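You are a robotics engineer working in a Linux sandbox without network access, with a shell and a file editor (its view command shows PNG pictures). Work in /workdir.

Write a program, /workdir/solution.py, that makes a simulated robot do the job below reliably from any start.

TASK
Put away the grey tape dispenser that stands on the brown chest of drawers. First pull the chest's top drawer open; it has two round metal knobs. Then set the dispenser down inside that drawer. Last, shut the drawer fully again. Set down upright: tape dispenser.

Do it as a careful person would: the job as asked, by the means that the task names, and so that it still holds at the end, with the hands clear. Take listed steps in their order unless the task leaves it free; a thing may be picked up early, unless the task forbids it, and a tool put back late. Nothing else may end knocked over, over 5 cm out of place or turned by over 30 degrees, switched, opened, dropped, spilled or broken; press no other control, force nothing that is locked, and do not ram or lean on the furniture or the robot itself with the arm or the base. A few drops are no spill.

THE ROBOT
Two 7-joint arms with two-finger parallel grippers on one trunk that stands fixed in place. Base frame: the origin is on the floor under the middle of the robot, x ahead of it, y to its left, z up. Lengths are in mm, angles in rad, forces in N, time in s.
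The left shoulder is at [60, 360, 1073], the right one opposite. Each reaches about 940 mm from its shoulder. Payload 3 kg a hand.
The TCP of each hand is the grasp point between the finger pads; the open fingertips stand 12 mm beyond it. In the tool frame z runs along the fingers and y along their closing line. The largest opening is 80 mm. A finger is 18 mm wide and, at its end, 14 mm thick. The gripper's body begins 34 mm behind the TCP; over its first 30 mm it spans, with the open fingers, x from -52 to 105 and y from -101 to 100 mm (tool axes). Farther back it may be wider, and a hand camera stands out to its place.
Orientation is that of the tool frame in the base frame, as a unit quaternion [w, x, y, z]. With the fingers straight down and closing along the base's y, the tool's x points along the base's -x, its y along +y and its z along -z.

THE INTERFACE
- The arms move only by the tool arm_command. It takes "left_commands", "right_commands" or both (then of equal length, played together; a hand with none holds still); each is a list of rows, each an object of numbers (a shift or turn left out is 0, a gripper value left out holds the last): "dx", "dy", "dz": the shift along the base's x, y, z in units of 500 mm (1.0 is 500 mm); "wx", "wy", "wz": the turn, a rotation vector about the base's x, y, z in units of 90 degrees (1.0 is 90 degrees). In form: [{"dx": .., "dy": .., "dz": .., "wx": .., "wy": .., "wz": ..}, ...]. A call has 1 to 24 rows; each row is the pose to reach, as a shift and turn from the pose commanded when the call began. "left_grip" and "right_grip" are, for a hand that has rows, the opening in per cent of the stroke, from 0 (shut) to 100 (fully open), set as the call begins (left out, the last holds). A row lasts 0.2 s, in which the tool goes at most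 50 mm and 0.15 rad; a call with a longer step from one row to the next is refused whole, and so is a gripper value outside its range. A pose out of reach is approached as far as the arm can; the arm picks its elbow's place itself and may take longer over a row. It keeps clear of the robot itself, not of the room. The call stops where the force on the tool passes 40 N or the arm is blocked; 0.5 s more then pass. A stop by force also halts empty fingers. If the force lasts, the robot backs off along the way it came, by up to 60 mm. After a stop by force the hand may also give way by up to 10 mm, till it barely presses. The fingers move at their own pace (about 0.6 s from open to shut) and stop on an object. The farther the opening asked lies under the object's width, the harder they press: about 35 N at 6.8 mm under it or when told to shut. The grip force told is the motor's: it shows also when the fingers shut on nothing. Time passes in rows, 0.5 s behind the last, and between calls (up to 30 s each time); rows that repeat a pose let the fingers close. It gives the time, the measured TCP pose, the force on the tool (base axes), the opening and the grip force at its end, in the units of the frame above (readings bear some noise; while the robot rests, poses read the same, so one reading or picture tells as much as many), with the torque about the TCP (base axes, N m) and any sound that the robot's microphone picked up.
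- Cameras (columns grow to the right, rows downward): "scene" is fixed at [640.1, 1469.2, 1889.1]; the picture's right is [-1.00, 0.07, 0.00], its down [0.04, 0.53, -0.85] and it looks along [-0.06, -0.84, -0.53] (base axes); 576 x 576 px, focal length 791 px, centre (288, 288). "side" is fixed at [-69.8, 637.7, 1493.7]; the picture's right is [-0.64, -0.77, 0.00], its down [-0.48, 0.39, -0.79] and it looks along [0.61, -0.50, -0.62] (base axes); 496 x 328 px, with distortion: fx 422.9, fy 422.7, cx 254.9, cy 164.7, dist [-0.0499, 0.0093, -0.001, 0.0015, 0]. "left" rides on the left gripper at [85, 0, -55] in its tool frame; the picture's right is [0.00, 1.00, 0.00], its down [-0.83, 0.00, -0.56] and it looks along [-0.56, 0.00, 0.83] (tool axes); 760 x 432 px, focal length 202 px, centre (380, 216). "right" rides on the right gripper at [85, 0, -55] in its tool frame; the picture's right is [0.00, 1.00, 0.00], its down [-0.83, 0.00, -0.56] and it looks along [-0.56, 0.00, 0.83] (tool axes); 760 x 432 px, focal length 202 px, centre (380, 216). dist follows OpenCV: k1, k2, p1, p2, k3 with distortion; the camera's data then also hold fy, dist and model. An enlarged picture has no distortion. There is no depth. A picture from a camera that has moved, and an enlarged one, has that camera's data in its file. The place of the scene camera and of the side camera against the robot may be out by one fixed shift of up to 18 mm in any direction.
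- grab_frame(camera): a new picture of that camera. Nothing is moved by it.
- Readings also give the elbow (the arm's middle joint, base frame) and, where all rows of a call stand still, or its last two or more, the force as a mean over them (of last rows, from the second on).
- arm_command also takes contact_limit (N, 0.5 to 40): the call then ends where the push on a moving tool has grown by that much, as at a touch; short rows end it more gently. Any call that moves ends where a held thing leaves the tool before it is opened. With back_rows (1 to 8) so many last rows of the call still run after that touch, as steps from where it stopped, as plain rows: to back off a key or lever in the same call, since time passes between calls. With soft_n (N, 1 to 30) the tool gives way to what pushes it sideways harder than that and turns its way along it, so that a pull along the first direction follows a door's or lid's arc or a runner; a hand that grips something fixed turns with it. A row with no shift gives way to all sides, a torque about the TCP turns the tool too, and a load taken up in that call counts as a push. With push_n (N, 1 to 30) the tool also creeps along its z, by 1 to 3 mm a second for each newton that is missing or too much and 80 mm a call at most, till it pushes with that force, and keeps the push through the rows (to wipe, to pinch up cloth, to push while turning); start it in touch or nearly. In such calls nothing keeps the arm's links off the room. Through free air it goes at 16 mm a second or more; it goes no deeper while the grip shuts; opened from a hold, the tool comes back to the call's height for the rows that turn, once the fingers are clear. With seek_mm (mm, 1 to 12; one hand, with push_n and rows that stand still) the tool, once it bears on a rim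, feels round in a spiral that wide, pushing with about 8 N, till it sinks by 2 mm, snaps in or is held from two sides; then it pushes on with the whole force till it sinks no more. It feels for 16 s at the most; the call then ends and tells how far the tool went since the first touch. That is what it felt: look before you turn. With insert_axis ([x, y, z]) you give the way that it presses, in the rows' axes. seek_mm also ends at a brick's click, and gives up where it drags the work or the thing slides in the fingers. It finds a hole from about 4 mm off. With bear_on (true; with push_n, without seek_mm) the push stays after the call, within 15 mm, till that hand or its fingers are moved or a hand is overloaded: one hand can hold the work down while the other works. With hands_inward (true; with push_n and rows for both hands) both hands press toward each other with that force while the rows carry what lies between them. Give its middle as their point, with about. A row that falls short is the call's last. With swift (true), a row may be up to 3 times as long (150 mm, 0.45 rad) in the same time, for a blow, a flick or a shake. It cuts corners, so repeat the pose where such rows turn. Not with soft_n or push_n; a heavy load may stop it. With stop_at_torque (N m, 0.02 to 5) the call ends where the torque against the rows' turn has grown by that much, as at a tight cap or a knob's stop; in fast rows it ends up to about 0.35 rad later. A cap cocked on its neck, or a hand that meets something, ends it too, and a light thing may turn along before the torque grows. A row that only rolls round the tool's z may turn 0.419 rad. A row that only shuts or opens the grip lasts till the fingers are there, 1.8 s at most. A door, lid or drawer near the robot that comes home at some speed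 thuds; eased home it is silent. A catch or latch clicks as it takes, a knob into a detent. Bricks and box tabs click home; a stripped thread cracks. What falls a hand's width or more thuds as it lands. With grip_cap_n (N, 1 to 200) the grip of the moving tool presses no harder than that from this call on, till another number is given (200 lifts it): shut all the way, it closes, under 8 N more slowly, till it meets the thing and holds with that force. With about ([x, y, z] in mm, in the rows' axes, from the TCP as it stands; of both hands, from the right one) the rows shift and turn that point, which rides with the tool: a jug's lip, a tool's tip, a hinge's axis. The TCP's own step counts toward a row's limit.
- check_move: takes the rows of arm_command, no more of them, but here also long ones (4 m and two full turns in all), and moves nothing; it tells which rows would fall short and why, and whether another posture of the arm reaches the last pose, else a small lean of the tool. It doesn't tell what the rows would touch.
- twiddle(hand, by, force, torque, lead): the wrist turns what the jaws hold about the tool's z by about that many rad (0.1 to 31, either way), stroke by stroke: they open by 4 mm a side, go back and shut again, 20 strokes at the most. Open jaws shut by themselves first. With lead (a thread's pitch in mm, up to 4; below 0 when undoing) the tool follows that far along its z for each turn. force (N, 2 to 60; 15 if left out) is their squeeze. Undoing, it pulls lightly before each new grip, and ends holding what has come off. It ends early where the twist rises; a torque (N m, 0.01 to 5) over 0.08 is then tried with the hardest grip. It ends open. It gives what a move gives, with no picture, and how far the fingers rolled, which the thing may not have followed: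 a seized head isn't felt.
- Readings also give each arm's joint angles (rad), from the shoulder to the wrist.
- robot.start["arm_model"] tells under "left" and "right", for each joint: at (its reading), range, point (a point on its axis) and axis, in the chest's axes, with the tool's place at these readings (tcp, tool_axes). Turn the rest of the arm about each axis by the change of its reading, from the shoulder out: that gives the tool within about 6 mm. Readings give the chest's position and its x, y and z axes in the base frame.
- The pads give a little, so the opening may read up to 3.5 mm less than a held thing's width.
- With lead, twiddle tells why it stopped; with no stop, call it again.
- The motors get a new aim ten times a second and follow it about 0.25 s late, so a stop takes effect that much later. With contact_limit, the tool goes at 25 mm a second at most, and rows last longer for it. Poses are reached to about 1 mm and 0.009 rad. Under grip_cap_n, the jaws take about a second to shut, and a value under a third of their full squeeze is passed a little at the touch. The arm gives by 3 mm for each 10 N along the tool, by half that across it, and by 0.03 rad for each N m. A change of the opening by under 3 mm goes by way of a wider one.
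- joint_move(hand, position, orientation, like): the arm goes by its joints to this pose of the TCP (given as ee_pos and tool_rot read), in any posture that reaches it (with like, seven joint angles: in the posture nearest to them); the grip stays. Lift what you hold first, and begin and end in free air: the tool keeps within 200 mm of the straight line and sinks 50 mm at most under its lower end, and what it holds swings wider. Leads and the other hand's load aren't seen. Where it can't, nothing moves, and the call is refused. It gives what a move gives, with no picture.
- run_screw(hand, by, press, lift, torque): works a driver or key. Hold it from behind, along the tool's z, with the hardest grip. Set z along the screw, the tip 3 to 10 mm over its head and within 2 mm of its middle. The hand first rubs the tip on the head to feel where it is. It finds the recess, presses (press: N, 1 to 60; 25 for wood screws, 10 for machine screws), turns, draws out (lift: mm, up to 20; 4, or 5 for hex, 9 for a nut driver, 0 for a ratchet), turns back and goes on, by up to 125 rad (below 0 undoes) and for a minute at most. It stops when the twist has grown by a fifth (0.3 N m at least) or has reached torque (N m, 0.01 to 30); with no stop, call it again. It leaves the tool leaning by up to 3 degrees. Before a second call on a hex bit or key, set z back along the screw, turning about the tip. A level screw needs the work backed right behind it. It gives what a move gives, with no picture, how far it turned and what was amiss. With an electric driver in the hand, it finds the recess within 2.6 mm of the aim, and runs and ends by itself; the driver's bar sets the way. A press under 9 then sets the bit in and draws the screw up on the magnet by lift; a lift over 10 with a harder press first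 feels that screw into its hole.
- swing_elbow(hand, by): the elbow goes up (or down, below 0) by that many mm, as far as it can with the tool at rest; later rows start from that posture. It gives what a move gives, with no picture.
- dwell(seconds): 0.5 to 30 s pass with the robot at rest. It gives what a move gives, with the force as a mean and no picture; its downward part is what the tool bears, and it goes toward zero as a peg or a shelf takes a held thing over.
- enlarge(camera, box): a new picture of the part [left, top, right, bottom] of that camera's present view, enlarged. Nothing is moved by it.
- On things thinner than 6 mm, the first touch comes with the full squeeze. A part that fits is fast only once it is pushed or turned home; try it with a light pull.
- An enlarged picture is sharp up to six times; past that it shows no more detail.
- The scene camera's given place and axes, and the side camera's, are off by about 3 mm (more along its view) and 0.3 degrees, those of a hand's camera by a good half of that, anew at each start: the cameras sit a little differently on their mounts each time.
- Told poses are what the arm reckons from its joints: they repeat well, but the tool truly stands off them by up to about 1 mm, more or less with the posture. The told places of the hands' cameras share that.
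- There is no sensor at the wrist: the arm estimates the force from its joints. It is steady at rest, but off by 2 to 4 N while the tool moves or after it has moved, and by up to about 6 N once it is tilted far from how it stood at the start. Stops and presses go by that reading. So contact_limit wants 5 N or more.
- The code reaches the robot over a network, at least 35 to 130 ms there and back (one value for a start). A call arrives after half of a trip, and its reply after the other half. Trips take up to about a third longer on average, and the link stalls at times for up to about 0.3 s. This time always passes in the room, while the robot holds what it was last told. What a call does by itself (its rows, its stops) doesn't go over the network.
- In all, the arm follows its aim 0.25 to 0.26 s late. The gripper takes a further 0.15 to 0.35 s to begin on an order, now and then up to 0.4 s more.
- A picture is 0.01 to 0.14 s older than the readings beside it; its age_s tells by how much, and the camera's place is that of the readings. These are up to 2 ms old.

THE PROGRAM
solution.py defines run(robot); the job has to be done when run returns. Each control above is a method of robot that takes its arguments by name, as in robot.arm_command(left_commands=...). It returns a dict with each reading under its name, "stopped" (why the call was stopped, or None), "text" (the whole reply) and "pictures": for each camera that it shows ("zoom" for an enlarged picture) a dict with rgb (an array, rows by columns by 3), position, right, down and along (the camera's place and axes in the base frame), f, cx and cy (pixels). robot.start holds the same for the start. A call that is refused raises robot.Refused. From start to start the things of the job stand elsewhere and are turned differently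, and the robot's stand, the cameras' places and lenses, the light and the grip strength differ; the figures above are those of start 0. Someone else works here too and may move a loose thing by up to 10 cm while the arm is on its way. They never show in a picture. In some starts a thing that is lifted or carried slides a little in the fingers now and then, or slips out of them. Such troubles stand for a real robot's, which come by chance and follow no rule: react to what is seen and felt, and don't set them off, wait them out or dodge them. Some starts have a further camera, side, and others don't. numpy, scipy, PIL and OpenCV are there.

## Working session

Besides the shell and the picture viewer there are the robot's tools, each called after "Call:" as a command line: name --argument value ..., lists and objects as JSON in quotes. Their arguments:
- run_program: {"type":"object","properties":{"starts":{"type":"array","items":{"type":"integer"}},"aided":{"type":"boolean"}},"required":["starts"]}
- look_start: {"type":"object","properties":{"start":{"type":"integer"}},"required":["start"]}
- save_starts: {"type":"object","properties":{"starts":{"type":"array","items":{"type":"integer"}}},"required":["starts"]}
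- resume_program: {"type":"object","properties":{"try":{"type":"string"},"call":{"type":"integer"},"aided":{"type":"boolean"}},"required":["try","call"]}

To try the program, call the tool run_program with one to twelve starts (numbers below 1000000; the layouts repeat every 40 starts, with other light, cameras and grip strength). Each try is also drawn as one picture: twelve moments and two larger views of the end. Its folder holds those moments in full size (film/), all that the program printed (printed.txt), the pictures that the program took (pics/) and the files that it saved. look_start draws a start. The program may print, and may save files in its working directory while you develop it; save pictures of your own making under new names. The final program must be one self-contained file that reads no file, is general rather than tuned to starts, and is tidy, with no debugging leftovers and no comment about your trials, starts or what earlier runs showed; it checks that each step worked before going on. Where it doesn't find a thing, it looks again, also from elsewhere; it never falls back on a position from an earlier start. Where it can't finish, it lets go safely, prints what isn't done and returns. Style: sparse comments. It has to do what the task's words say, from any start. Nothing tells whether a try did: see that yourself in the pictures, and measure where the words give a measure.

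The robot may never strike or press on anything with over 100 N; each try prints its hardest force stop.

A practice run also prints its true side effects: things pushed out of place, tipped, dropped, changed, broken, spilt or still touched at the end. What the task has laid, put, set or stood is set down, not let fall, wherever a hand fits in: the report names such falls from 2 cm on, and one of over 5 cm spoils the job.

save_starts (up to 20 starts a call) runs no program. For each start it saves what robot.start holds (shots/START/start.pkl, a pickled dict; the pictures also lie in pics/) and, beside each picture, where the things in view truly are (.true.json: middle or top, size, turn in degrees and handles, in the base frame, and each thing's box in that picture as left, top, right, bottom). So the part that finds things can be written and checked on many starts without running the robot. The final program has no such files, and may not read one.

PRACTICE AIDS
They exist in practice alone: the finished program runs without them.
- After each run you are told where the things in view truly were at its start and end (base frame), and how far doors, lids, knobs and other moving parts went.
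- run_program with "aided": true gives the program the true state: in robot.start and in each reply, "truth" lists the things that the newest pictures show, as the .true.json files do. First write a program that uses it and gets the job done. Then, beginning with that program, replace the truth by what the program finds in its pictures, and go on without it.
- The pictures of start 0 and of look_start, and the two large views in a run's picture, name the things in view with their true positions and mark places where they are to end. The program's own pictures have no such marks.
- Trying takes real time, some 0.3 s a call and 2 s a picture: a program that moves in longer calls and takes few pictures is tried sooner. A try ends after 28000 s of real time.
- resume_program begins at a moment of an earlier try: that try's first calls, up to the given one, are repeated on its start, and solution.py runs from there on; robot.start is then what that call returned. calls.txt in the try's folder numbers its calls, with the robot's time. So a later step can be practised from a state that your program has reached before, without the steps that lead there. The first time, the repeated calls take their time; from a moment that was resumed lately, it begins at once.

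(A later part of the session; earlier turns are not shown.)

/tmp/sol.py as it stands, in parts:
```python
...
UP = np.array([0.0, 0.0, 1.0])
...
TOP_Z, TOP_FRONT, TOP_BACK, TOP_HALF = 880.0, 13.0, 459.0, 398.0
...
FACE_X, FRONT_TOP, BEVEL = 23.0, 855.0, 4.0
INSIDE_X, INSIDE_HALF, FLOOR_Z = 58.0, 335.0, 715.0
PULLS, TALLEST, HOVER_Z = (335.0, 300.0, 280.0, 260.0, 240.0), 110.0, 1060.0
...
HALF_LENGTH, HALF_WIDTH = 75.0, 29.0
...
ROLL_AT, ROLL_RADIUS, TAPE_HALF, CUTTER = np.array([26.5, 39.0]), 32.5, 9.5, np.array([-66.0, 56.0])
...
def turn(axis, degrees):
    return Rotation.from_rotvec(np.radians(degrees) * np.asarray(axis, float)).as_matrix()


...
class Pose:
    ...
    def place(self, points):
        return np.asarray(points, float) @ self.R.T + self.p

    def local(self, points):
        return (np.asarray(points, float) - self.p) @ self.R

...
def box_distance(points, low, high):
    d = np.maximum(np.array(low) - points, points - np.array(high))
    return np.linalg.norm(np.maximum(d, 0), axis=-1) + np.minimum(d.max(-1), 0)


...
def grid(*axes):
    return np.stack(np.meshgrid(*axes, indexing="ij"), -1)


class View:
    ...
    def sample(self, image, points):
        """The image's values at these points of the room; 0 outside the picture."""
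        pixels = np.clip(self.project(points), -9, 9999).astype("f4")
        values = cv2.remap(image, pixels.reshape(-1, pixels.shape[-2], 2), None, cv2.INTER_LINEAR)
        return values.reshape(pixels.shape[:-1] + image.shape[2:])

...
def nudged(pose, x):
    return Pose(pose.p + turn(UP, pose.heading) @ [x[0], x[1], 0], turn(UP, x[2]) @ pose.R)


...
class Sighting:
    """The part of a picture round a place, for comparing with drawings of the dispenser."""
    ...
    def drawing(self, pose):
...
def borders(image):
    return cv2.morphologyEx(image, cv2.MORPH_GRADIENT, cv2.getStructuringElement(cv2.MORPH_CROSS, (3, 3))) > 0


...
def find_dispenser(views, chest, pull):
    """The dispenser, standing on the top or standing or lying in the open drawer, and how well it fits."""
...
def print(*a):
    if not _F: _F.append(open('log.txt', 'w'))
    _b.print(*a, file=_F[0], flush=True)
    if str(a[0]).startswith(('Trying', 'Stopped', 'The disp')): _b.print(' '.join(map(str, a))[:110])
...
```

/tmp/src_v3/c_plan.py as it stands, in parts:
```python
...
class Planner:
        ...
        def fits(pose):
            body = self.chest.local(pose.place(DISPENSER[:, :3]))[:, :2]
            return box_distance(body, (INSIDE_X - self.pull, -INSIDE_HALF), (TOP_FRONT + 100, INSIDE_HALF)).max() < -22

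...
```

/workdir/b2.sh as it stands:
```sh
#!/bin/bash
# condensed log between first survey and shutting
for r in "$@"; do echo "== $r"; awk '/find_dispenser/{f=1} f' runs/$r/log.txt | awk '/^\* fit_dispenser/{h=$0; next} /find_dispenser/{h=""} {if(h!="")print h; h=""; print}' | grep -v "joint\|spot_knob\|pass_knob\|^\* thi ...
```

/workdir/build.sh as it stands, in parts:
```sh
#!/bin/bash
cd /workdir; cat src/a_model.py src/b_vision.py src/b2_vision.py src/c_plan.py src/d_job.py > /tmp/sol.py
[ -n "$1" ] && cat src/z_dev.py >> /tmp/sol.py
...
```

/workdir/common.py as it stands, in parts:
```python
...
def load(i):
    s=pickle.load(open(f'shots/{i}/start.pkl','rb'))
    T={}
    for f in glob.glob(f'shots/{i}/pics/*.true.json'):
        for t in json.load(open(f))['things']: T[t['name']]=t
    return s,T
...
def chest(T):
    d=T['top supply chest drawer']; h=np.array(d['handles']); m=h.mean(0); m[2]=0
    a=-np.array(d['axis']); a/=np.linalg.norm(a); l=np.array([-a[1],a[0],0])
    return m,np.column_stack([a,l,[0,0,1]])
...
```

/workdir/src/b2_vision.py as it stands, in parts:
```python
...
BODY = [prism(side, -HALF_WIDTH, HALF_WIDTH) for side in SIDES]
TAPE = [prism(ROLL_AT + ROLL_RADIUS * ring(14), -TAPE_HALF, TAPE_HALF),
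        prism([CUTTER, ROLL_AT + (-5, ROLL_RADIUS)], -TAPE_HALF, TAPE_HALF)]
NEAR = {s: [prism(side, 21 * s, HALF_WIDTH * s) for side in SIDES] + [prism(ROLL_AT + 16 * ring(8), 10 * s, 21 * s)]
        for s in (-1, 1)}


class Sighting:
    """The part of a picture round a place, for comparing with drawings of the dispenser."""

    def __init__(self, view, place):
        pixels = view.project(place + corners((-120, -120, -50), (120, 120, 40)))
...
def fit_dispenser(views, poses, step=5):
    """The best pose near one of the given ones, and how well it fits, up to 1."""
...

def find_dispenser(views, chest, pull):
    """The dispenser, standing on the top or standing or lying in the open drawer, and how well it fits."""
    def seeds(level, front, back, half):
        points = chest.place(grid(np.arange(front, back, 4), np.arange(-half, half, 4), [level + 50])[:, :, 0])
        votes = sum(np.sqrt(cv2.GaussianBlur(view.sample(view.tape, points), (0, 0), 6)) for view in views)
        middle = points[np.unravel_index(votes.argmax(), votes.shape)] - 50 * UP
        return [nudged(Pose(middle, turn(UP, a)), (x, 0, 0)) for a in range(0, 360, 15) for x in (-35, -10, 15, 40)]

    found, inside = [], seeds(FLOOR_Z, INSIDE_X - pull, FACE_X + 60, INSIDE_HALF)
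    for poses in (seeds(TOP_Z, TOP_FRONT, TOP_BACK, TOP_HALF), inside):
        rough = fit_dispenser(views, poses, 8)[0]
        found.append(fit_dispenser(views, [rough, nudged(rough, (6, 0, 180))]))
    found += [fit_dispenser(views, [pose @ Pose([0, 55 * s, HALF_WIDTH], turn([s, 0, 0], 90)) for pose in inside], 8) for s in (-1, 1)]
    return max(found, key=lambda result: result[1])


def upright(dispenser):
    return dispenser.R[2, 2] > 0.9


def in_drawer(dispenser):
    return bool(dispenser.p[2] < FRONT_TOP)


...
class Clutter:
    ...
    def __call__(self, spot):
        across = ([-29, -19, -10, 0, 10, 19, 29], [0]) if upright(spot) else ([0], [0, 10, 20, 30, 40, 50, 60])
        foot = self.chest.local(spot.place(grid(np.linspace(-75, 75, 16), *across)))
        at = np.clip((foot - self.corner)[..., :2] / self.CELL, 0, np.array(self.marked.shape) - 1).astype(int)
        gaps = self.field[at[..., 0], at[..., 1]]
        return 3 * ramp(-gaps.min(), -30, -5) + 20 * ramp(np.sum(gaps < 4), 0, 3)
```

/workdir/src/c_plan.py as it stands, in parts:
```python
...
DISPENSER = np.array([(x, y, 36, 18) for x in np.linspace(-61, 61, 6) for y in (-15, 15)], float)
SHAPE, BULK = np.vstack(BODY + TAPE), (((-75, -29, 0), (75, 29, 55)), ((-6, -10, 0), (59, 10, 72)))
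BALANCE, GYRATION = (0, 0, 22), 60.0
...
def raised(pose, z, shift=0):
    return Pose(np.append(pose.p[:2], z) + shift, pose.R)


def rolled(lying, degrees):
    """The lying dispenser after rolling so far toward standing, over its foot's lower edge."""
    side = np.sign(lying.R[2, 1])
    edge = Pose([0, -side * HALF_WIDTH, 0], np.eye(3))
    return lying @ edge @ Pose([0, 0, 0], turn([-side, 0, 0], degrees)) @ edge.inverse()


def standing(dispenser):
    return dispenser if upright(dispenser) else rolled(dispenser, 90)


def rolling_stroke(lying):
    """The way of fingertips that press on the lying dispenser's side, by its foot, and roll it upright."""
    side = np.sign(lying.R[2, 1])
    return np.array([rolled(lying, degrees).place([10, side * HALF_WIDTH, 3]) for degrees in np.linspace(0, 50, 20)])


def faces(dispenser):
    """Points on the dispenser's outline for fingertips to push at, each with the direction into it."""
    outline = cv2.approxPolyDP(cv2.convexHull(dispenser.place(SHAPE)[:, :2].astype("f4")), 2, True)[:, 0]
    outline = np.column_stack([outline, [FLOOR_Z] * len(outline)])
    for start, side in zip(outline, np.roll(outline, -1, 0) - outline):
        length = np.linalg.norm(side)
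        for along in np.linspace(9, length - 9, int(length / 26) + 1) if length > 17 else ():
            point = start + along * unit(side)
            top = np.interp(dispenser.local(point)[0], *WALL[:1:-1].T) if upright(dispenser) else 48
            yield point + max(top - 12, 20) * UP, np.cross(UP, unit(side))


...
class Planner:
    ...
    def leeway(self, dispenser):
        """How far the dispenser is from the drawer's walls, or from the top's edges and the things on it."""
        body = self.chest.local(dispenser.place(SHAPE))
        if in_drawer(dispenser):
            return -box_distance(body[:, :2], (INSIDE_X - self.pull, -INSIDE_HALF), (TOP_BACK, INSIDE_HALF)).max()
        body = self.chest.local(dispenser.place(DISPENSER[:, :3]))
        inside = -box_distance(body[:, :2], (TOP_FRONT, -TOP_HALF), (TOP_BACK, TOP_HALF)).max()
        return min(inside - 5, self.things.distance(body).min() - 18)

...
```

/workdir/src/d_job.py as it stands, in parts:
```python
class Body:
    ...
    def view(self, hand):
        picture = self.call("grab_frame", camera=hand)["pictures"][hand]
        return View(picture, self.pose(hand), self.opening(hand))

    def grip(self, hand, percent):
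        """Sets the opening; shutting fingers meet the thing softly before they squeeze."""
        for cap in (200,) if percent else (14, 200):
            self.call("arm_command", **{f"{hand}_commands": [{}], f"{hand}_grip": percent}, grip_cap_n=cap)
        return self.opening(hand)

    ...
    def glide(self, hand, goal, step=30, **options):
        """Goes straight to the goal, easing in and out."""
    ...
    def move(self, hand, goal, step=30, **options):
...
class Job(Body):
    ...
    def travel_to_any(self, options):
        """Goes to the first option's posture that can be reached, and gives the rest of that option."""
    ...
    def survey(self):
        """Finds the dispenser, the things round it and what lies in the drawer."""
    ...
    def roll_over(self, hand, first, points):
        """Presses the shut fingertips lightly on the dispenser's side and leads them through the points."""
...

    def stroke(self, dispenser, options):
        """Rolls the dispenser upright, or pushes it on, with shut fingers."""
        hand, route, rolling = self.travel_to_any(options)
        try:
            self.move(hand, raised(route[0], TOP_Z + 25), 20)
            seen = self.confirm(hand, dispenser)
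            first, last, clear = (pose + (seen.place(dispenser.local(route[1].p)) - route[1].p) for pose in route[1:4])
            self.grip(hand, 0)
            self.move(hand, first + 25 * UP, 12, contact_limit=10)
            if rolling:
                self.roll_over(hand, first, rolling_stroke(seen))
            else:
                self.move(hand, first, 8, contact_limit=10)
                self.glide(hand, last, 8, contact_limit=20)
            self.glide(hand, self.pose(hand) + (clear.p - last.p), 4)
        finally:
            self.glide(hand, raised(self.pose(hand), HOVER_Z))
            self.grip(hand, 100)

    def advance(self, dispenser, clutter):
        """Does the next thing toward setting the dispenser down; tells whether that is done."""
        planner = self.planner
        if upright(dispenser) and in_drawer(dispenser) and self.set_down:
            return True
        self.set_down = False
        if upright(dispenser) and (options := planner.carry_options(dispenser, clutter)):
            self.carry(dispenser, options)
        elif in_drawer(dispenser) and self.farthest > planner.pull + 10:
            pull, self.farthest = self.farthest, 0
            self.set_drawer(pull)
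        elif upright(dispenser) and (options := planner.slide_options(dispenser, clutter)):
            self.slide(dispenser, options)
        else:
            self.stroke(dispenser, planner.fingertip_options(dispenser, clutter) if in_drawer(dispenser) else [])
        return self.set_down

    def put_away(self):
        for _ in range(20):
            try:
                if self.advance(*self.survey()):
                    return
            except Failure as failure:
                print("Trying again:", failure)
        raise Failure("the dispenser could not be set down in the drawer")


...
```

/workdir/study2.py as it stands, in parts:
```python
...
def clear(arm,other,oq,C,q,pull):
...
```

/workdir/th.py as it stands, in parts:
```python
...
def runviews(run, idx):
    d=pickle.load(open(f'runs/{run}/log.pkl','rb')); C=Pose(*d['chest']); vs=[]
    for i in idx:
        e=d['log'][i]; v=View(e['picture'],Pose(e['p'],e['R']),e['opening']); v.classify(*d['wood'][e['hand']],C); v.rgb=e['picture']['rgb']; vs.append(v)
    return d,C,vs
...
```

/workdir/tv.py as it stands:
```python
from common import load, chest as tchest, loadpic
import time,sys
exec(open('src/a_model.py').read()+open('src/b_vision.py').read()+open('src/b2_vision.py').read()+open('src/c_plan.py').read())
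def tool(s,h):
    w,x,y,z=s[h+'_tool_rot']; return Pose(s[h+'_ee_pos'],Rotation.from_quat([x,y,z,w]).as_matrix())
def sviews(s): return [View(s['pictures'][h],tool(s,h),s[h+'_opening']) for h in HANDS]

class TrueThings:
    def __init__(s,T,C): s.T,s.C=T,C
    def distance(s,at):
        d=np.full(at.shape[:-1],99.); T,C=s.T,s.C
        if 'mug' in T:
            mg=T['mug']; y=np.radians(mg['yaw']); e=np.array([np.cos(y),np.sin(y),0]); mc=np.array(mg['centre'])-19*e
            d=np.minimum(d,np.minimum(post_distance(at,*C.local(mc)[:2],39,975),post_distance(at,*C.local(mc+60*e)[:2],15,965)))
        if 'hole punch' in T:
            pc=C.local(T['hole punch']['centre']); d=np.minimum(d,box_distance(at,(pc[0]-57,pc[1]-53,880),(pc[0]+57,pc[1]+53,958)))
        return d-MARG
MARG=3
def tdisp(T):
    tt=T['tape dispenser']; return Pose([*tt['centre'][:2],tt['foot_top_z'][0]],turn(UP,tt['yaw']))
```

```bash
cd /workdir && ./b2.sh 028_start4 | awk '/DROP hd 57/{f=1} f' | head -48 | cut -c1-190; ./b2.sh 028_start34 | awk '/DROP hd -10/{f=1} f' | head -22| cut -c1-190
```

```text
Trying DROP hd 57 part 0.93 of 65 -> [-91. -76. 744.] tilt 90 [715.0, 773.0] yaw 91
  221.0 arm_c r [ 692.5 -187.3 1059.2] F [-2.2 -0.4 -0.2] op 79.8 T90  {'right_grip': 100}  
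Trying again: dropped
  222.5 view#34 right ([688.0, -130.0, 744.0], 136.0, 90, [715.0, 773.0])
  225.5 view#35 right ([688.0, -130.0, 744.0], 136.0, 90, [715.0, 773.0])
* find_dispenser (<[ 713.4 -102.5  744. ] 135.7>, 0.58) 0.9s
  228.8 view#36 right ([688.0, -130.0, 744.0], 136.0, 90, [715.0, 773.0])
* find_dispenser (<[ 713.5 -102.6  744. ] 135.8>, 0.54) 1.3s
* fingertip_options (30, (21.11, right, [1.2, 0.56, -0.97, 1.72, 0.95, 0.8, -0.97], (<[ 724.6  -72.2 1060. ] -134.7>, <[724.6 -72.2 761.6] -134.7>, <[ 656.9 -141.8  761.6
  237.6 arm_c r [724.4 -72.2 905. ] F [-0.2 -1.9 -1.6] op 79.8 T90    
  237.6 view#37 right ([688.0, -130.0, 744.0], 136.0, 90, [715.0, 773.0])
* fit_dispenser (<[ 712.  -104.7  744. ] 135.6>, 0.00) 0.1s
  240.1 arm_c r [ 724.9  -71.7 1059.7] F [-1.6  0.1 -2.3] op 79.8 T90    
  240.9 arm_c r [ 725.1  -71.8 1059.6] F [-1.3 -0.8 -1.9] op 79.8 T90  {'right_grip': 100}  
Trying again: the dispenser is not where it should be
  242.7 view#38 right ([688.0, -130.0, 744.0], 136.0, 90, [715.0, 773.0])
  245.9 view#39 right ([688.0, -130.0, 744.0], 136.0, 90, [715.0, 773.0])
* find_dispenser (<[ 713.8 -102.7  744. ] 135.8>, 0.59) 1.0s
  249.3 view#40 right ([688.0, -130.0, 744.0], 136.0, 90, [715.0, 773.0])
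* find_dispenser (<[ 713.6 -102.9  744. ] 135.9>, 0.54) 1.4s
* fingertip_options (29, (21.09, right, [1.2, 0.56, -0.97, 1.72, 0.95, 0.8, -0.97], (<[ 724.6  -72.5 1060. ] -134.7>, <[724.6 -72.5 761.6] -134.7>, <[ 657.1 -142.1  761.6
  258.0 arm_c r [724.4 -72.1 904.7] F [-2.1 -0.2 -2.2] op 79.8 T90    
  258.0 view#41 right ([688.0, -130.0, 744.0], 136.0, 90, [715.0, 773.0])
* fit_dispenser (<[ 710.8 -104.3  744. ] 135.9>, 0.00) 0.1s
  260.5 arm_c r [ 724.   -71.9 1060.2] F [-1.1 -0.1 -2.2] op 79.8 T90    
  261.2 arm_c r [ 724.   -71.8 1059.9] F [-1.6  0.  -1. ] op 79.8 T90  {'right_grip': 100}  
Trying again: the dispenser is not where it should be
  263.1 view#42 right ([688.0, -130.0, 744.0], 136.0, 90, [715.0, 773.0])
  266.2 view#43 right ([688.0, -130.0, 744.0], 136.0, 90, [715.0, 773.0])
* find_dispenser (<[ 713.6 -102.   744. ] 135.6>, 0.58) 1.0s
  269.6 view#44 right ([688.0, -130.0, 744.0], 136.0, 90, [715.0, 773.0])
* find_dispenser (<[ 713.2 -102.   744. ] 136.0>, 0.53) 1.5s
* fingertip_options (30, (21.19, right, [1.2, 0.56, -0.97, 1.72, 0.95, 0.8, -0.97], (<[ 724.1  -71.6 1060. ] -134.7>, <[724.1 -71.6 761.6] -134.7>, <[ 656.7 -141.3  761.6
  278.4 arm_c r [723.9 -71.2 904.9] F [-1.1 -0.9 -2.3] op 79.8 T90    
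  278.4 view#45 right ([688.0, -130.0, 744.0], 136.0, 90, [715.0, 773.0])
* fit_dispenser (<[ 710.9 -104.2  744. ] 135.7>, 0.00) 0.1s
  280.9 arm_c r [ 723.8  -70.8 1060.8] F [-2.   0.  -2.7] op 79.8 T90    
  281.6 arm_c r [ 724.   -71.3 1060.3] F [-2.5 -0.1 -1.6] op 79.8 T90  {'right_grip': 100}  
Trying again: the dispenser is not where it should be
  283.5 view#46 right ([688.0, -130.0, 744.0], 136.0, 90, [715.0, 773.0])
  286.6 view#47 right ([688.0, -130.0, 744.0], 136.0, 90, [715.0, 773.0])
* find_dispenser (<[ 713.4 -102.5  744. ] 134.9>, 0.59) 0.9s
  290.0 view#48 right ([688.0, -130.0, 744.0], 136.0, 90, [715.0, 773.0])
* find_dispenser (<[ 713.4 -102.4  744. ] 134.9>, 0.54) 1.6s
* fingertip_options (28, (20.97, right, [1.2, 0.56, -0.97, 1.71, 0.95, 0.8, -0.97], (<[ 724.9  -72.3 1060. ] -134.7>, <[724.9 -72.3 761.6] -134.7>, <[ 656.3 -140.8  761.6
  299.0 arm_c r [724.8 -72.1 904.5] F [-2.1 -1.  -1.8] op 79.8 T90    
  299.0 view#49 right ([688.0, -130.0, 744.0], 136.0, 90, [715.0, 773.0])
* fit_dispenser (<[ 711.6 -104.6  744. ] 135.4>, 0.00) 0.1s
Trying DROP hd -10 part 0.30 of 79 -> [-144.   99.  744.] tilt 90 [715.0, 773.0] yaw 126
  399.0 arm_c l [ 453.6  -36.9 1060. ] F [ 0.7 -1.7 -2.6] op 80.0 T90  {'left_grip': 100}  
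Trying again: dropped
  404.8 view#45 left ([391.0, 47.0, 744.0], 126.0, 90, [715.0, 773.0])
  408.8 view#46 left ([391.0, 47.0, 744.0], 126.0, 90, [715.0, 773.0])
* find_dispenser (<[379.2 116.1 744. ] -44.5>, 0.52) 1.1s
  411.5 view#47 left ([391.0, 47.0, 744.0], 126.0, 90, [715.0, 773.0])
* find_dispenser (<[382.5 115.4 744. ] -47.7>, 0.56) 1.6s
* fingertip_options (892, (49.70, left, [0.05, -0.23, 0.5, 2.29, 0.12, 1.31, -3.18], (<[ 416.6  124.9 1060. ] -29.8>, <[416.6 124.9 762.6] -29.8>, <[406.9 105.9 762.6] -2
  430.7 arm_c l [416.5 124.3 904.8] F [-1.1  1.1  1.2] op 80.0 T90    
  430.7 view#48 left ([391.0, 47.0, 744.0], 126.0, 90, [715.0, 773.0])
* fit_dispenser (<[383.5 113.6 744. ] -45.7>, 0.40) 0.1s
  433.3 arm_c l [ 416.2  124.8 1060.1] F [-0.9  0.3 -1. ] op 80.0 T90    
  434.1 arm_c l [ 416.3  124.7 1060. ] F [-0.8 -0.2 -0.1] op 80.0 T90  {'left_grip': 100}  
Trying again: the dispenser is not where it should be
  443.0 view#49 left ([391.0, 47.0, 744.0], 126.0, 90, [715.0, 773.0])
  447.0 view#50 left ([391.0, 47.0, 744.0], 126.0, 90, [715.0, 773.0])
* find_dispenser (<[376.6 116.4 744. ] -39.7>, 0.52) 1.0s
  449.7 view#51 left ([391.0, 47.0, 744.0], 126.0, 90, [715.0, 773.0])
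* find_dispenser (<[380.7 116.4 744. ] -45.5>, 0.55) 1.6s
* fingertip_options (908, (49.54, right, [-0.02, 0.29, 1.0, 1.88, -0.27, 1.12, -1.53], (<[ 432.3  111.6 1060. ] -29.8>, <[432.3 111.6 763. ] -29.8>, <[423.3  92.2 763. ] 
  468.5 arm_c r [432.2 111.5 905.4] F [ 1.1 -0.5  1.6] op 80.0 T90    
```

```bash
cd /workdir && cat > tview.py <<'E'
from th import *
ims=[]
for a in sys.argv[1:]:
    run,i=a.split(':'); d,C,vs=runviews(run,[int(i)]); v=vs[0]; ims.append(v.rgb[...,::-1])
if len(ims)%2: ims.append(ims[0]*0)
cv2.imwrite('pics/views.png',np.vstack([np.hstack(ims[i:i+2]) for i in range(0,len(ims),2)]))
E
python tview.py 028_start4:36 028_start4:37 028_start34:47 028_start34:48 028_start2:16 028_start15:28; grep -n "thud\|view#\|carry_op\|Trying" runs/013_start35/log.txt | sed -n 14,50p | cut -c1-130
```

```text
64:  75.2 view#12 left ([831.0, -22.0, 916.0], -69.0, 0, [880.0, 952.0])
76:  99.9 view#13 right ([716.0, 8.0, 916.0], -69.0, 0, [880.0, 952.0])
78:  103.8 view#14 right ([716.0, 8.0, 916.0], -69.0, 0, [880.0, 952.0])
85:  106.0 view#15 right ([716.0, 8.0, 916.0], -69.0, 0, [880.0, 952.0])
92:* carry_options (8, (2.89, right, [0.42, 0.52, 0.1, 1.37, -0.05, 1.26, -1.42], Grip(lean=0, x=10, z=38, flipped=True, roll=0), 
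94:  118.8 view#16 right ([716.0, 8.0, 916.0], -69.0, 0, [880.0, 952.0])
97:  121.5 view#17 right ([716.0, 8.0, 916.0], -69.0, 0, [880.0, 952.0])
104:     TEXT ['heard: thud', 'stopped in row 13 (right hand): the held thing left the tool; the commanded pose is now the measure
108:Trying again: the right hand stayed 56 mm from its goal (stopped in row 13 (right hand): the held thing left the tool; the com
110:  142.7 view#18 right ([676.0, -183.0, 751.0], -90.0, 0, [715.0, 787.0])
112:  145.8 view#19 right ([676.0, -183.0, 751.0], -90.0, 0, [715.0, 787.0])
119:  148.8 view#20 right ([676.0, -183.0, 751.0], -90.0, 0, [715.0, 787.0])
126:* carry_options (8, (1.63, right, [-0.11, 0.31, 0.42, 1.72, -0.14, 1.14, -1.22], Grip(lean=0, x=10, z=38, flipped=True, roll=0
128:  158.7 view#21 right ([676.0, -183.0, 751.0], -90.0, 0, [715.0, 787.0])
132:  165.1 view#22 right ([676.0, -183.0, 751.0], -90.0, 0, [715.0, 787.0])
144:  183.7 view#23 right ([706.0, -243.0, 751.0], -90.0, 0, [715.0, 787.0])
148:  188.3 view#24 right ([706.0, -243.0, 751.0], -90.0, 0, [715.0, 787.0])
151:  191.7 view#25 right ([706.0, -243.0, 751.0], -90.0, 0, [715.0, 787.0])
154:  194.0 view#26 right ([706.0, -243.0, 751.0], -90.0, 0, [715.0, 787.0])
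172:  216.2 view#27 right ([917.0, -32.0, 751.0], -90.0, 0, [715.0, 787.0])
175:  218.5 view#28 right ([917.0, -32.0, 751.0], -90.0, 0, [715.0, 787.0])
178:  221.8 view#29 right ([917.0, -32.0, 751.0], -90.0, 0, [715.0, 787.0])
```

View /workdir/pics/views.png

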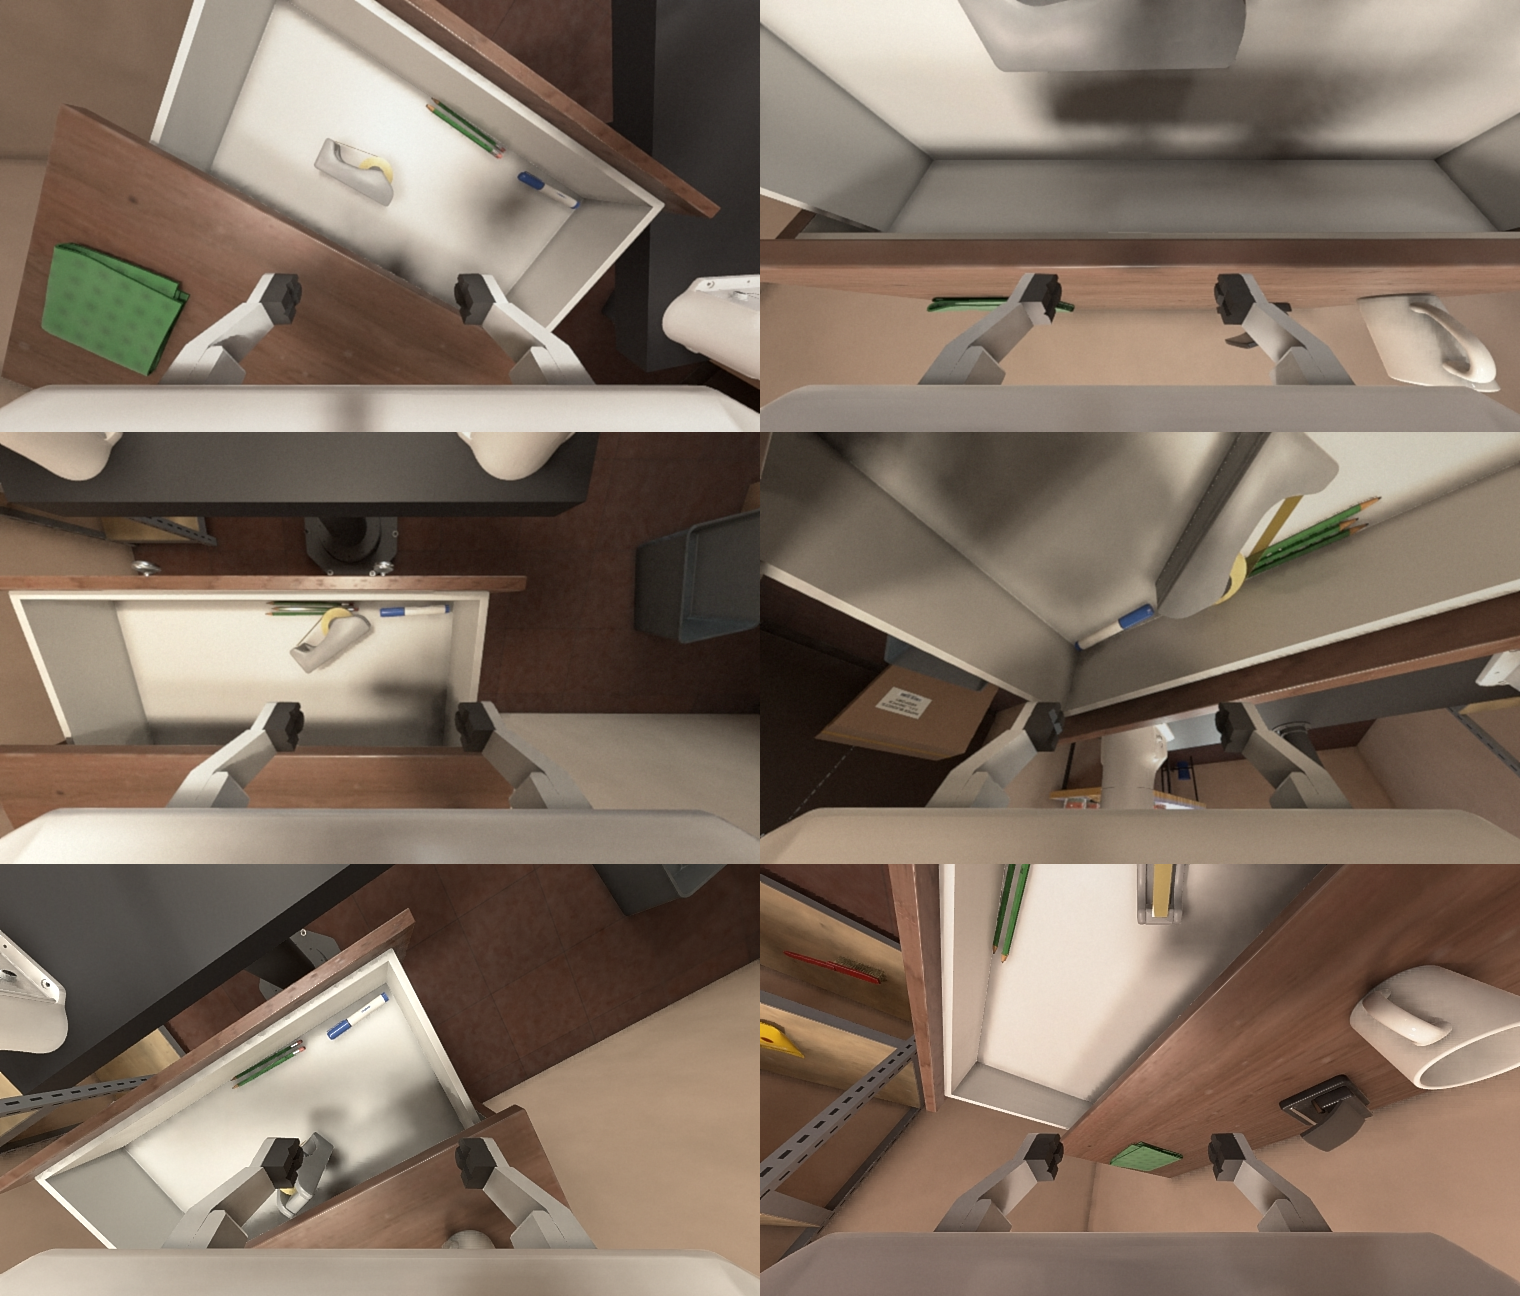

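```bash
cd /workdir && cat > tov3.py <<'E'
from th import *
run=sys.argv[1]; pull=float(sys.argv[2]); idx=list(map(int,sys.argv[3:])); d,C,vs=runviews(run,idx)
t=[t for t in d['log'][idx[-1]]['truth'] if t['name']=='tape dispenser'][0]
P,fit=find_dispenser(vs,C,pull); print(P.place([0,0,36]),P.heading,P.R[2],fit,t['centre'],t['yaw'],t['tilt'])
rows=[]
for v in vs:
    S=Sighting(v,np.array(t['centre'],float)); h,w=S.seen.shape; x,y=S.corner; k=420/max(h,w)
    im=v.rgb[y:y+h,x:x+w,::-1].copy(); dr=S.drawing(P)
    big=lambda a,i=cv2.INTER_NEAREST:cv2.copyMakeBorder(r:=cv2.resize(a,None,fx=k,fy=k,interpolation=i)[:420,:420],0,420-r.shape[0],0,420-r.shape[1],cv2.BORDER_CONSTANT)
    a=big(im,cv2.INTER_CUBIC); b=a.copy(); b[borders(big(dr))]=(0,0,255)
    g=big((np.dstack([np.clip(S.gain[0]*2,0,1),S.tape,S.edges])*255).astype('u1')); rows.append(np.hstack([a,b,g]))
cv2.imwrite('pics/ov.png',np.vstack(rows))
E
python tov3.py 028_start34 263 45 46 47; grep -n "pass_knob\|Trying" runs/028_start4/log.txt | head -8; awk '/DROP hd -159/{f=1} f' runs/028_start4/log.txt | grep -A16 "pass_knob" | head -24 | cut -c1-100
```

```text
[355.87317716  91.16528692 744.        ] -47.56243222440817 [0.00000000e+00 1.00000000e+00 2.22044605e-16] 0.5583452958322254 [391.0, 47.0, 744.0] 126.0 90
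18:* pass_knob <[ 841.3 -153.4  767.1] 45.3> 0.1s
37:* pass_knob <[ 626.6 -365.9  770.9] 45.3> 0.1s
79:Trying DROP hd -159 part 0.17 of 80 -> [ -49. -183.  751.] tilt 0 [715.0, 787.0] yaw 58
81:Trying again: dropped
116:* pass_knob <[ 625.  -367.5  771.4] 45.3> 0.1s
133:* pass_knob <[ 607.5 -385.7  771.9] 45.3> 0.1s
213:Trying DROP hd 57 part 0.93 of 65 -> [-91. -76. 744.] tilt 90 [715.0, 773.0] yaw 91
215:Trying again: dropped
* pass_knob <[ 625.  -367.5  771.4] 45.3> 0.1s
  112.9 arm_c r [ 623.4 -369.1  773.6] F [-1.7 -1.8 -2.3] op 80.1 T0 q [ 0.1  0.6 -0.3  2.2  2.   0.
  116.3 arm_c r [ 622.9 -368.5  773.1] F [-1.2 -2.8 -4. ] op 34.4 T0 q [ 0.1  0.6 -0.3  2.2  2.   0.
  117.5 arm_c r [ 622.9 -368.5  773.1] F [ 0.4 -2.1 -3.1] op 34.2 T0 q [ 0.1  0.6 -0.3  2.2  2.   0.
  118.8 arm_c r [ 605.8 -385.6  773.2] F [ 8.4  7.4 -3.5] op 34.2 T0 q [ 0.1  0.6 -0.3  2.2  2.   1.
  119.6 arm_c r [ 605.7 -385.7  773.2] F [-1.4  4.2  0.8] op 34.2 T0 q [ 0.1  0.6 -0.3  2.2  2.   1.
  121.5 arm_c r [ 605.6 -385.7  773.1] F [-1.6 -1.  -3.1] op 80.1 T0 q [ 0.1  0.6 -0.3  2.2  2.   1.
  122.9 arm_c r [ 596.5 -401.6  820.4] F [-2.2  1.1 -3.4] op 80.1 T0 q [ 0.1  0.5 -0.4  2.3  1.9  0.
  123.6 arm_c r [ 598.1 -399.6  820.3] F [-2.2 -2.2 -3.6] op 80.1 T0 q [ 0.1  0.5 -0.3  2.3  1.9  0.
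  123.6 view#20 right ([777.0, -193.0, 751.0], 103.0, 0, [715.0, 787.0])
* spot_knob [608.76, -384.91, 772.78] 0.0s
  125.8 arm_c r [ 599.  -393.7  910.3] F [-1.3 -1.6 -3. ] op 80.1 T0 q [ 0.1  0.2 -0.4  2.4  1.7  0.
  125.8 view#21 right ([777.0, -193.0, 751.0], 103.0, 0, [715.0, 787.0])
* spot_knob [609.2, -383.29, 768.86] 0.0s
  129.3 arm_c r [ 651.3 -341.4 1060.2] F [-0.8 -2.7 -3.7] op 80.1 T0 q [ 0.2 -0.  -0.3  2.3  1.4  0.
  129.3 view#22 right ([777.0, -193.0, 751.0], 103.0, 0, [715.0, 787.0])
* spot_knob None 0.0s
* pass_knob <[ 607.5 -385.7  771.9] 45.3> 0.1s
  131.1 joint r [ 711.1 -203.7 1113.5] F [-3.   0.4 -1.9] op 80.1 T0 q [ 0.3  0.2 -0.2  1.8  0.8  1.
  132.7 joint r [ 724.4 -141.  1136.5] F [-3.7 -1.9 -0.5] op 80.1 T0 q [ 0.5  0.5 -0.3  1.2  0.1  1.
  132.7 view#23 right ([777.0, -193.0, 751.0], 103.0, 0, [715.0, 787.0])
  135.8 joint r [ 505.3  103.9 1137.9] F [-0.7 -1.8 -2.5] op 80.1 T0 q [ 1.   0.2 -0.2  1.6  0.   1.
  135.8 view#24 right ([777.0, -193.0, 751.0], 103.0, 0, [715.0, 787.0])
* fit_dispenser (<[1516.2  215.3  880. ] 74.3>, 0.00) 0.2s
```

View /workdir/pics/ov.png

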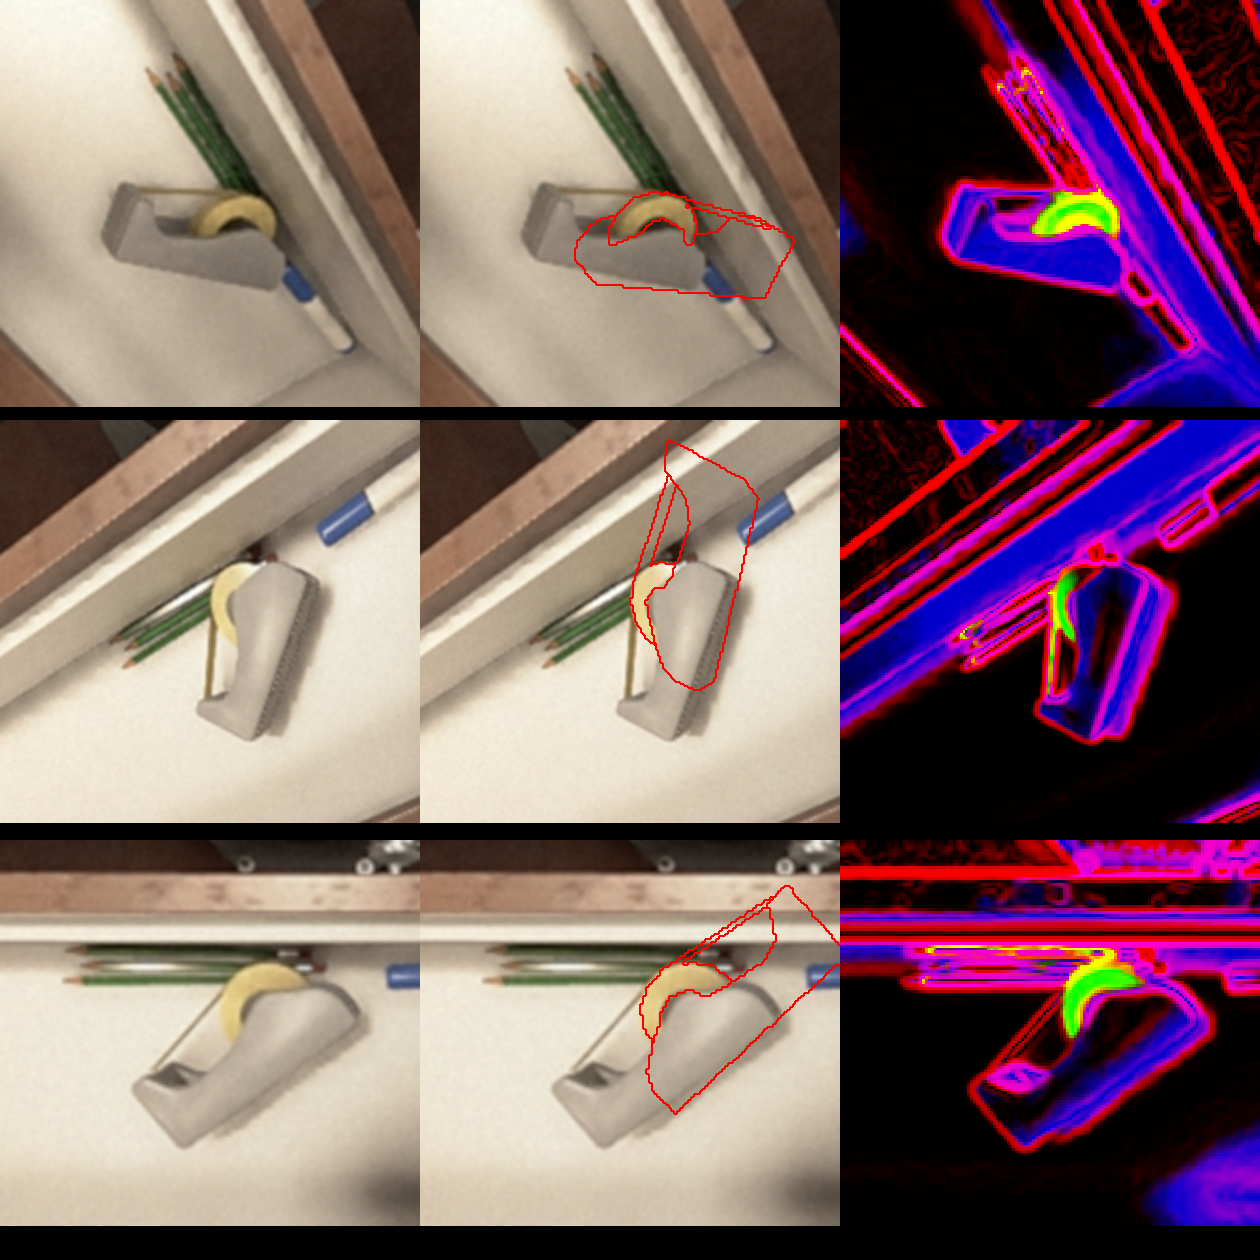

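```bash
cd /workdir && python - <<'E'
p='src/b2_vision.py'; s=open(p).read()
a=s.index('def find_dispenser('); b=s.index('def upright(')
s=s[:a]+'''def wall_gap(dispenser, chest, pull):
    body = chest.local(dispenser.place(SHAPE))[:, :2]
    return -box_distance(body, (INSIDE_X - pull, -INSIDE_HALF), (TOP_BACK, INSIDE_HALF)).max()


def find_dispenser(views, chest, pull):
    """The dispenser, standing on the top or resting in the open drawer, and how well it fits."""
    def possible(pose, tolerance):
        return not in_drawer(pose) or wall_gap(pose, chest, pull) > -tolerance

    found = []
    top, drawer = (TOP_Z, TOP_FRONT, TOP_BACK, TOP_HALF), (FLOOR_Z, INSIDE_X - pull, FACE_X + 60, INSIDE_HALF)
    for (level, front, back, half), rest in [(top, RESTS[0])] + [(drawer, rest) for rest in RESTS]:
        height = max(50, rest.place((ROLL_AT[0], 0, 0))[2])
        points = chest.place(grid(np.arange(front, back, 4), np.arange(-half, half, 4), [level + height])[:, :, 0])
        votes = sum(np.sqrt(cv2.GaussianBlur(view.sample(view.tape, points), (0, 0), 6)) for view in views)
        middle = points[np.unravel_index(votes.argmax(), votes.shape)] - height * UP
        seeds = [nudged(Pose(middle, turn(UP, a)), (x, 0, 0)) @ rest for a in range(0, 360, 15) for x in (-35, -10, 15, 40)]
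        pose, fit = fit_dispenser(views, [seed for seed in seeds if possible(seed, 20)] or seeds, 8)
        if upright(pose):
            pose, fit = fit_dispenser(views, [pose, nudged(pose, (6, 0, 180))])
        found.append((pose, fit * possible(pose, 14)))
    return max(found, key=lambda result: result[1])


'''+s[b:]
s=s.replace('''        for s in (-1, 1)}

''','''        for s in (-1, 1)}
SHAPE = np.vstack(BODY + TAPE)
# It rests on its foot, on either side or on the cutter's end.
RESTS = [Pose([0, 0, 0], np.eye(3)), *(Pose([0, 55 * s, HALF_WIDTH], turn([s, 0, 0], 90)) for s in (-1, 1)),
         Pose([55, 0, HALF_LENGTH], turn([0, 1, 0], -90))]

''',1)
s=s.replace('''        across = ([-29, -19, -10, 0, 10, 19, 29], [0]) if upright(spot) else ([0], [0, 10, 20, 30, 40, 50, 60])
        foot = self.chest.local(spot.place(grid(np.linspace(-75, 75, 16), *across)))
''','''        spans = np.linspace(-75, 75, 16), np.linspace(-29, 29, 7), np.linspace(0, 60, 7)
        foot = self.chest.local(spot.place(grid(*(span if abs(up) < 0.5 else [0] for span, up in zip(spans, spot.R[2])))))
''')
open(p,'w').write(s)

p='src/c_plan.py'; s=open(p).read()
s=s.replace("SHAPE, BULK = np.vstack(BODY + TAPE), (((-75, -29, 0), (75, 29, 55)), ((-6, -10, 0), (59, 10, 72)))","BULK = (((-75, -29, 0), (75, 29, 55)), ((-6, -10, 0), (59, 10, 72)))")
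a=s.index('def rolled(lying'); b=s.index('def standing(')
s=s[:a]+'''def rolled(fallen, degrees):
    """The fallen dispenser after rolling so far toward standing, over its foot's lower edge."""
    up = np.round(fallen.R[2])
    edge = fallen.place(-up * (HALF_LENGTH, HALF_WIDTH, 0))
    spin = turn(fallen.R @ np.cross(UP, up), degrees)
    return Pose(edge + spin @ (fallen.p - edge), spin @ fallen.R)


'''+s[b:]
a=s.index('def rolling_stroke('); b=s.index('def faces(')
s=s[:a]+'''def rolling_stroke(fallen):
    """The way of fingertips that press on the fallen dispenser, by its foot's upper edge, and roll it upright."""
    up = np.round(fallen.R[2])
    point, end = ((HALF_LENGTH, 0, 5), 30) if up[0] else ((10, up[1] * HALF_WIDTH, 3), 50)
    return np.array([rolled(fallen, degrees).place(point) for degrees in np.linspace(0, end, 20)])


'''+s[b:]
s=s.replace('''        body = self.chest.local(dispenser.place(SHAPE))
        if in_drawer(dispenser):
            return -box_distance(body[:, :2], (INSIDE_X - self.pull, -INSIDE_HALF), (TOP_BACK, INSIDE_HALF)).max()
''','''        if in_drawer(dispenser):
            return wall_gap(dispenser, self.chest, self.pull)
''')
open(p,'w').write(s)

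p='src/d_job.py'; s=open(p).read()
a=s.index('    def stroke(self'); b=s.index('    def advance(')
s=s[:a]+'''    def stroke(self, dispenser, options):
        """Rolls the dispenser upright, or pushes it on, with shut fingers."""
        hand, (hover, first, last, clear, _), rolling = self.travel_to_any(options)
        try:
            self.move(hand, hover)
            self.grip(hand, 0)
            self.move(hand, raised(first, max(first.p[2] + 25, TOP_Z + 25)), 20)
            self.move(hand, first + 20 * UP, 12, contact_limit=10)
            if rolling:
                self.roll_over(hand, first, rolling_stroke(dispenser))
            else:
                self.move(hand, first, 8, contact_limit=10)
                self.glide(hand, last, 8, contact_limit=20)
            self.glide(hand, self.pose(hand) + (clear.p - last.p), 4)
        finally:
            self.glide(hand, raised(self.pose(hand), HOVER_Z))
            self.grip(hand, 100)

'''+s[b:]
s=s.replace('''        for _ in range(20):
            try:
                if self.advance(*self.survey()):
                    return
            except Failure as failure:
                print("Trying again:", failure)
''','''        troubles = Counter()
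        for _ in range(24):
            try:
                if self.advance(*self.survey()):
                    return
            except Failure as failure:
                troubles[str(failure)] += 1
                if troubles[str(failure)] == 5:
                    raise
                print("Trying again:", failure)
''')
open(p,'w').write(s)
E
./build.sh drop; python tov3.py 028_start34 263 45 46 47; python tov3.py 028_start4 324 34 35 36;  python - <<'E'
import pickle
d=pickle.load(open('/workdir/runs/028_start2/log.pkl','rb')); print(len(d['log']))
E
grep -n "view#1[2-9]" runs/028_start2/log.txt; python tov3.py 028_start2 300 14 15 16; cat bench.py | head -40
```

```text
1392 solution.py
[388.69077418  50.24312055 744.        ] 125.16793231963706 [ 0.00000000e+00 -1.00000000e+00  2.22044605e-16] 0.6178817252680799 [391.0, 47.0, 744.0] 126.0 90
[ 688.40700243 -128.36114162  744.        ] 135.73895592692543 [ 0.00000000e+00 -1.00000000e+00  2.22044605e-16] 0.5413625034281168 [688.0, -130.0, 744.0] 136.0 90
128
67:  79.5 view#12 right ([751.0, -163.0, 916.0], -33.0, 0, [880.0, 952.0])
80:  97.9 view#13 right ([553.0, -66.0, 790.0], -163.0, 90, [715.0, 865.0])
85:  101.2 view#14 right ([553.0, -66.0, 790.0], -163.0, 90, [715.0, 865.0])
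88:  105.5 view#15 right ([553.0, -66.0, 790.0], -163.0, 90, [715.0, 865.0])
97:  107.9 view#16 right ([553.0, -66.0, 790.0], -163.0, 90, [715.0, 865.0])
106:  112.4 view#17 right ([553.0, -66.0, 790.0], -163.0, 90, [715.0, 865.0])
116:  118.5 view#18 right ([553.0, -66.0, 790.0], -163.0, 90, [715.0, 865.0])
125:  123.1 view#19 right ([553.0, -66.0, 790.0], -163.0, 90, [715.0, 865.0])
949:  535.6 view#120 right ([553.0, -66.0, 790.0], -163.0, 90, [715.0, 865.0])
958:  539.7 view#121 right ([553.0, -66.0, 790.0], -163.0, 90, [715.0, 865.0])
968:  545.0 view#122 right ([553.0, -66.0, 790.0], -163.0, 90, [715.0, 865.0])
971:  549.2 view#123 right ([553.0, -66.0, 790.0], -163.0, 90, [715.0, 865.0])
980:  552.4 view#124 right ([553.0, -66.0, 790.0], -163.0, 90, [715.0, 865.0])
989:  556.2 view#125 right ([553.0, -66.0, 790.0], -163.0, 90, [715.0, 865.0])
998:  560.6 view#126 right ([553.0, -66.0, 790.0], -163.0, 90, [715.0, 865.0])
1007:  564.3 view#127 right ([553.0, -66.0, 790.0], -163.0, 90, [715.0, 865.0])
[553.43414671 -66.14192048 790.        ] 19.254736725675183 [1.00000000e+00 0.00000000e+00 2.22044605e-16] 0.6389340117054534 [553.0, -66.0, 790.0] -163.0 90
from th import *
import glob,os,re
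from multiprocessing import Pool
def mkview(d,e):
    v=View(e['picture'],Pose(e['p'],e['R']),e['opening']); v.classify(*d['wood'][e['hand']],*([Pose(*d['chest'])] if View.classify.__code__.co_argcount>3 else [])); return v
def one(run):
    d=pickle.load(open(f'runs/{run}/log.pkl','rb')); out=[]
    if not d['chest']: return out
    C=Pose(*d['chest']); rng=np.random.default_rng(0)
    L=open(f'runs/{run}/'+('log.txt' if os.path.exists(f'runs/{run}/log.txt') else 'printed.txt')).read().split('\n')
    last=None; done=set(); prev=''
    def truth(i):
        t=[t for t in d['log'][i]['truth'] or [] if t['name']=='tape dispenser']
        return tdisp({'tape dispenser':t[0]}) if t and t[0]['tilt']<3 else None
    for k,l in enumerate(L):
        m=re.search(r'view#(\d+)',l)
        if not m: continue
        i=int(m.group(1)); D=truth(i)
        if D is None or d['log'][i]['opening']<70: continue
        nxt=[]
        for x in L[k+1:]:
            if not x.startswith('*'): break
            nxt.append(x)
        key=(tuple(np.round(np.array(d['log'][i]['p'])/20)),tuple(D.p))
        if key in done or not nxt: continue
        done.add(key)
        if any(x.startswith('* things') for x in nxt) or (any(x.startswith('* find_d') for x in nxt) and L[k-1].find('joint')>0 and 'find_disp' in ''.join(L[max(k-5,0):k])):
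            if 'S' not in MODE: continue
            vs=[mkview(d,d['log'][j]) for j in (i-2,i-1,i)]
            for n in (2,3):
                t=time.process_time(); P,fit=find_dispenser(vs[:n],C,280); E=D.inverse()@P
                out.append(('S%d'%n,run,i,D.p[2],*E.p,E.heading,fit,time.process_time()-t))
        elif len(nxt)==1 and nxt[0].startswith('* fit_d') and d['log'][i]['p'][2]<1080 and 'V' in MODE:
            v=mkview(d,d['log'][i])
            for rep in range(2):
                t=time.process_time(); P,fit=fit_dispenser([v],[nudged(D,rng.normal(size=3)*[3,3,2])]); E=D.inverse()@P
                out.append(('V',run,i,D.p[2],*E.p,E.heading,fit,time.process_time()-t))
    return out
MODE=sys.argv[1]
if __name__=='__main__':
```

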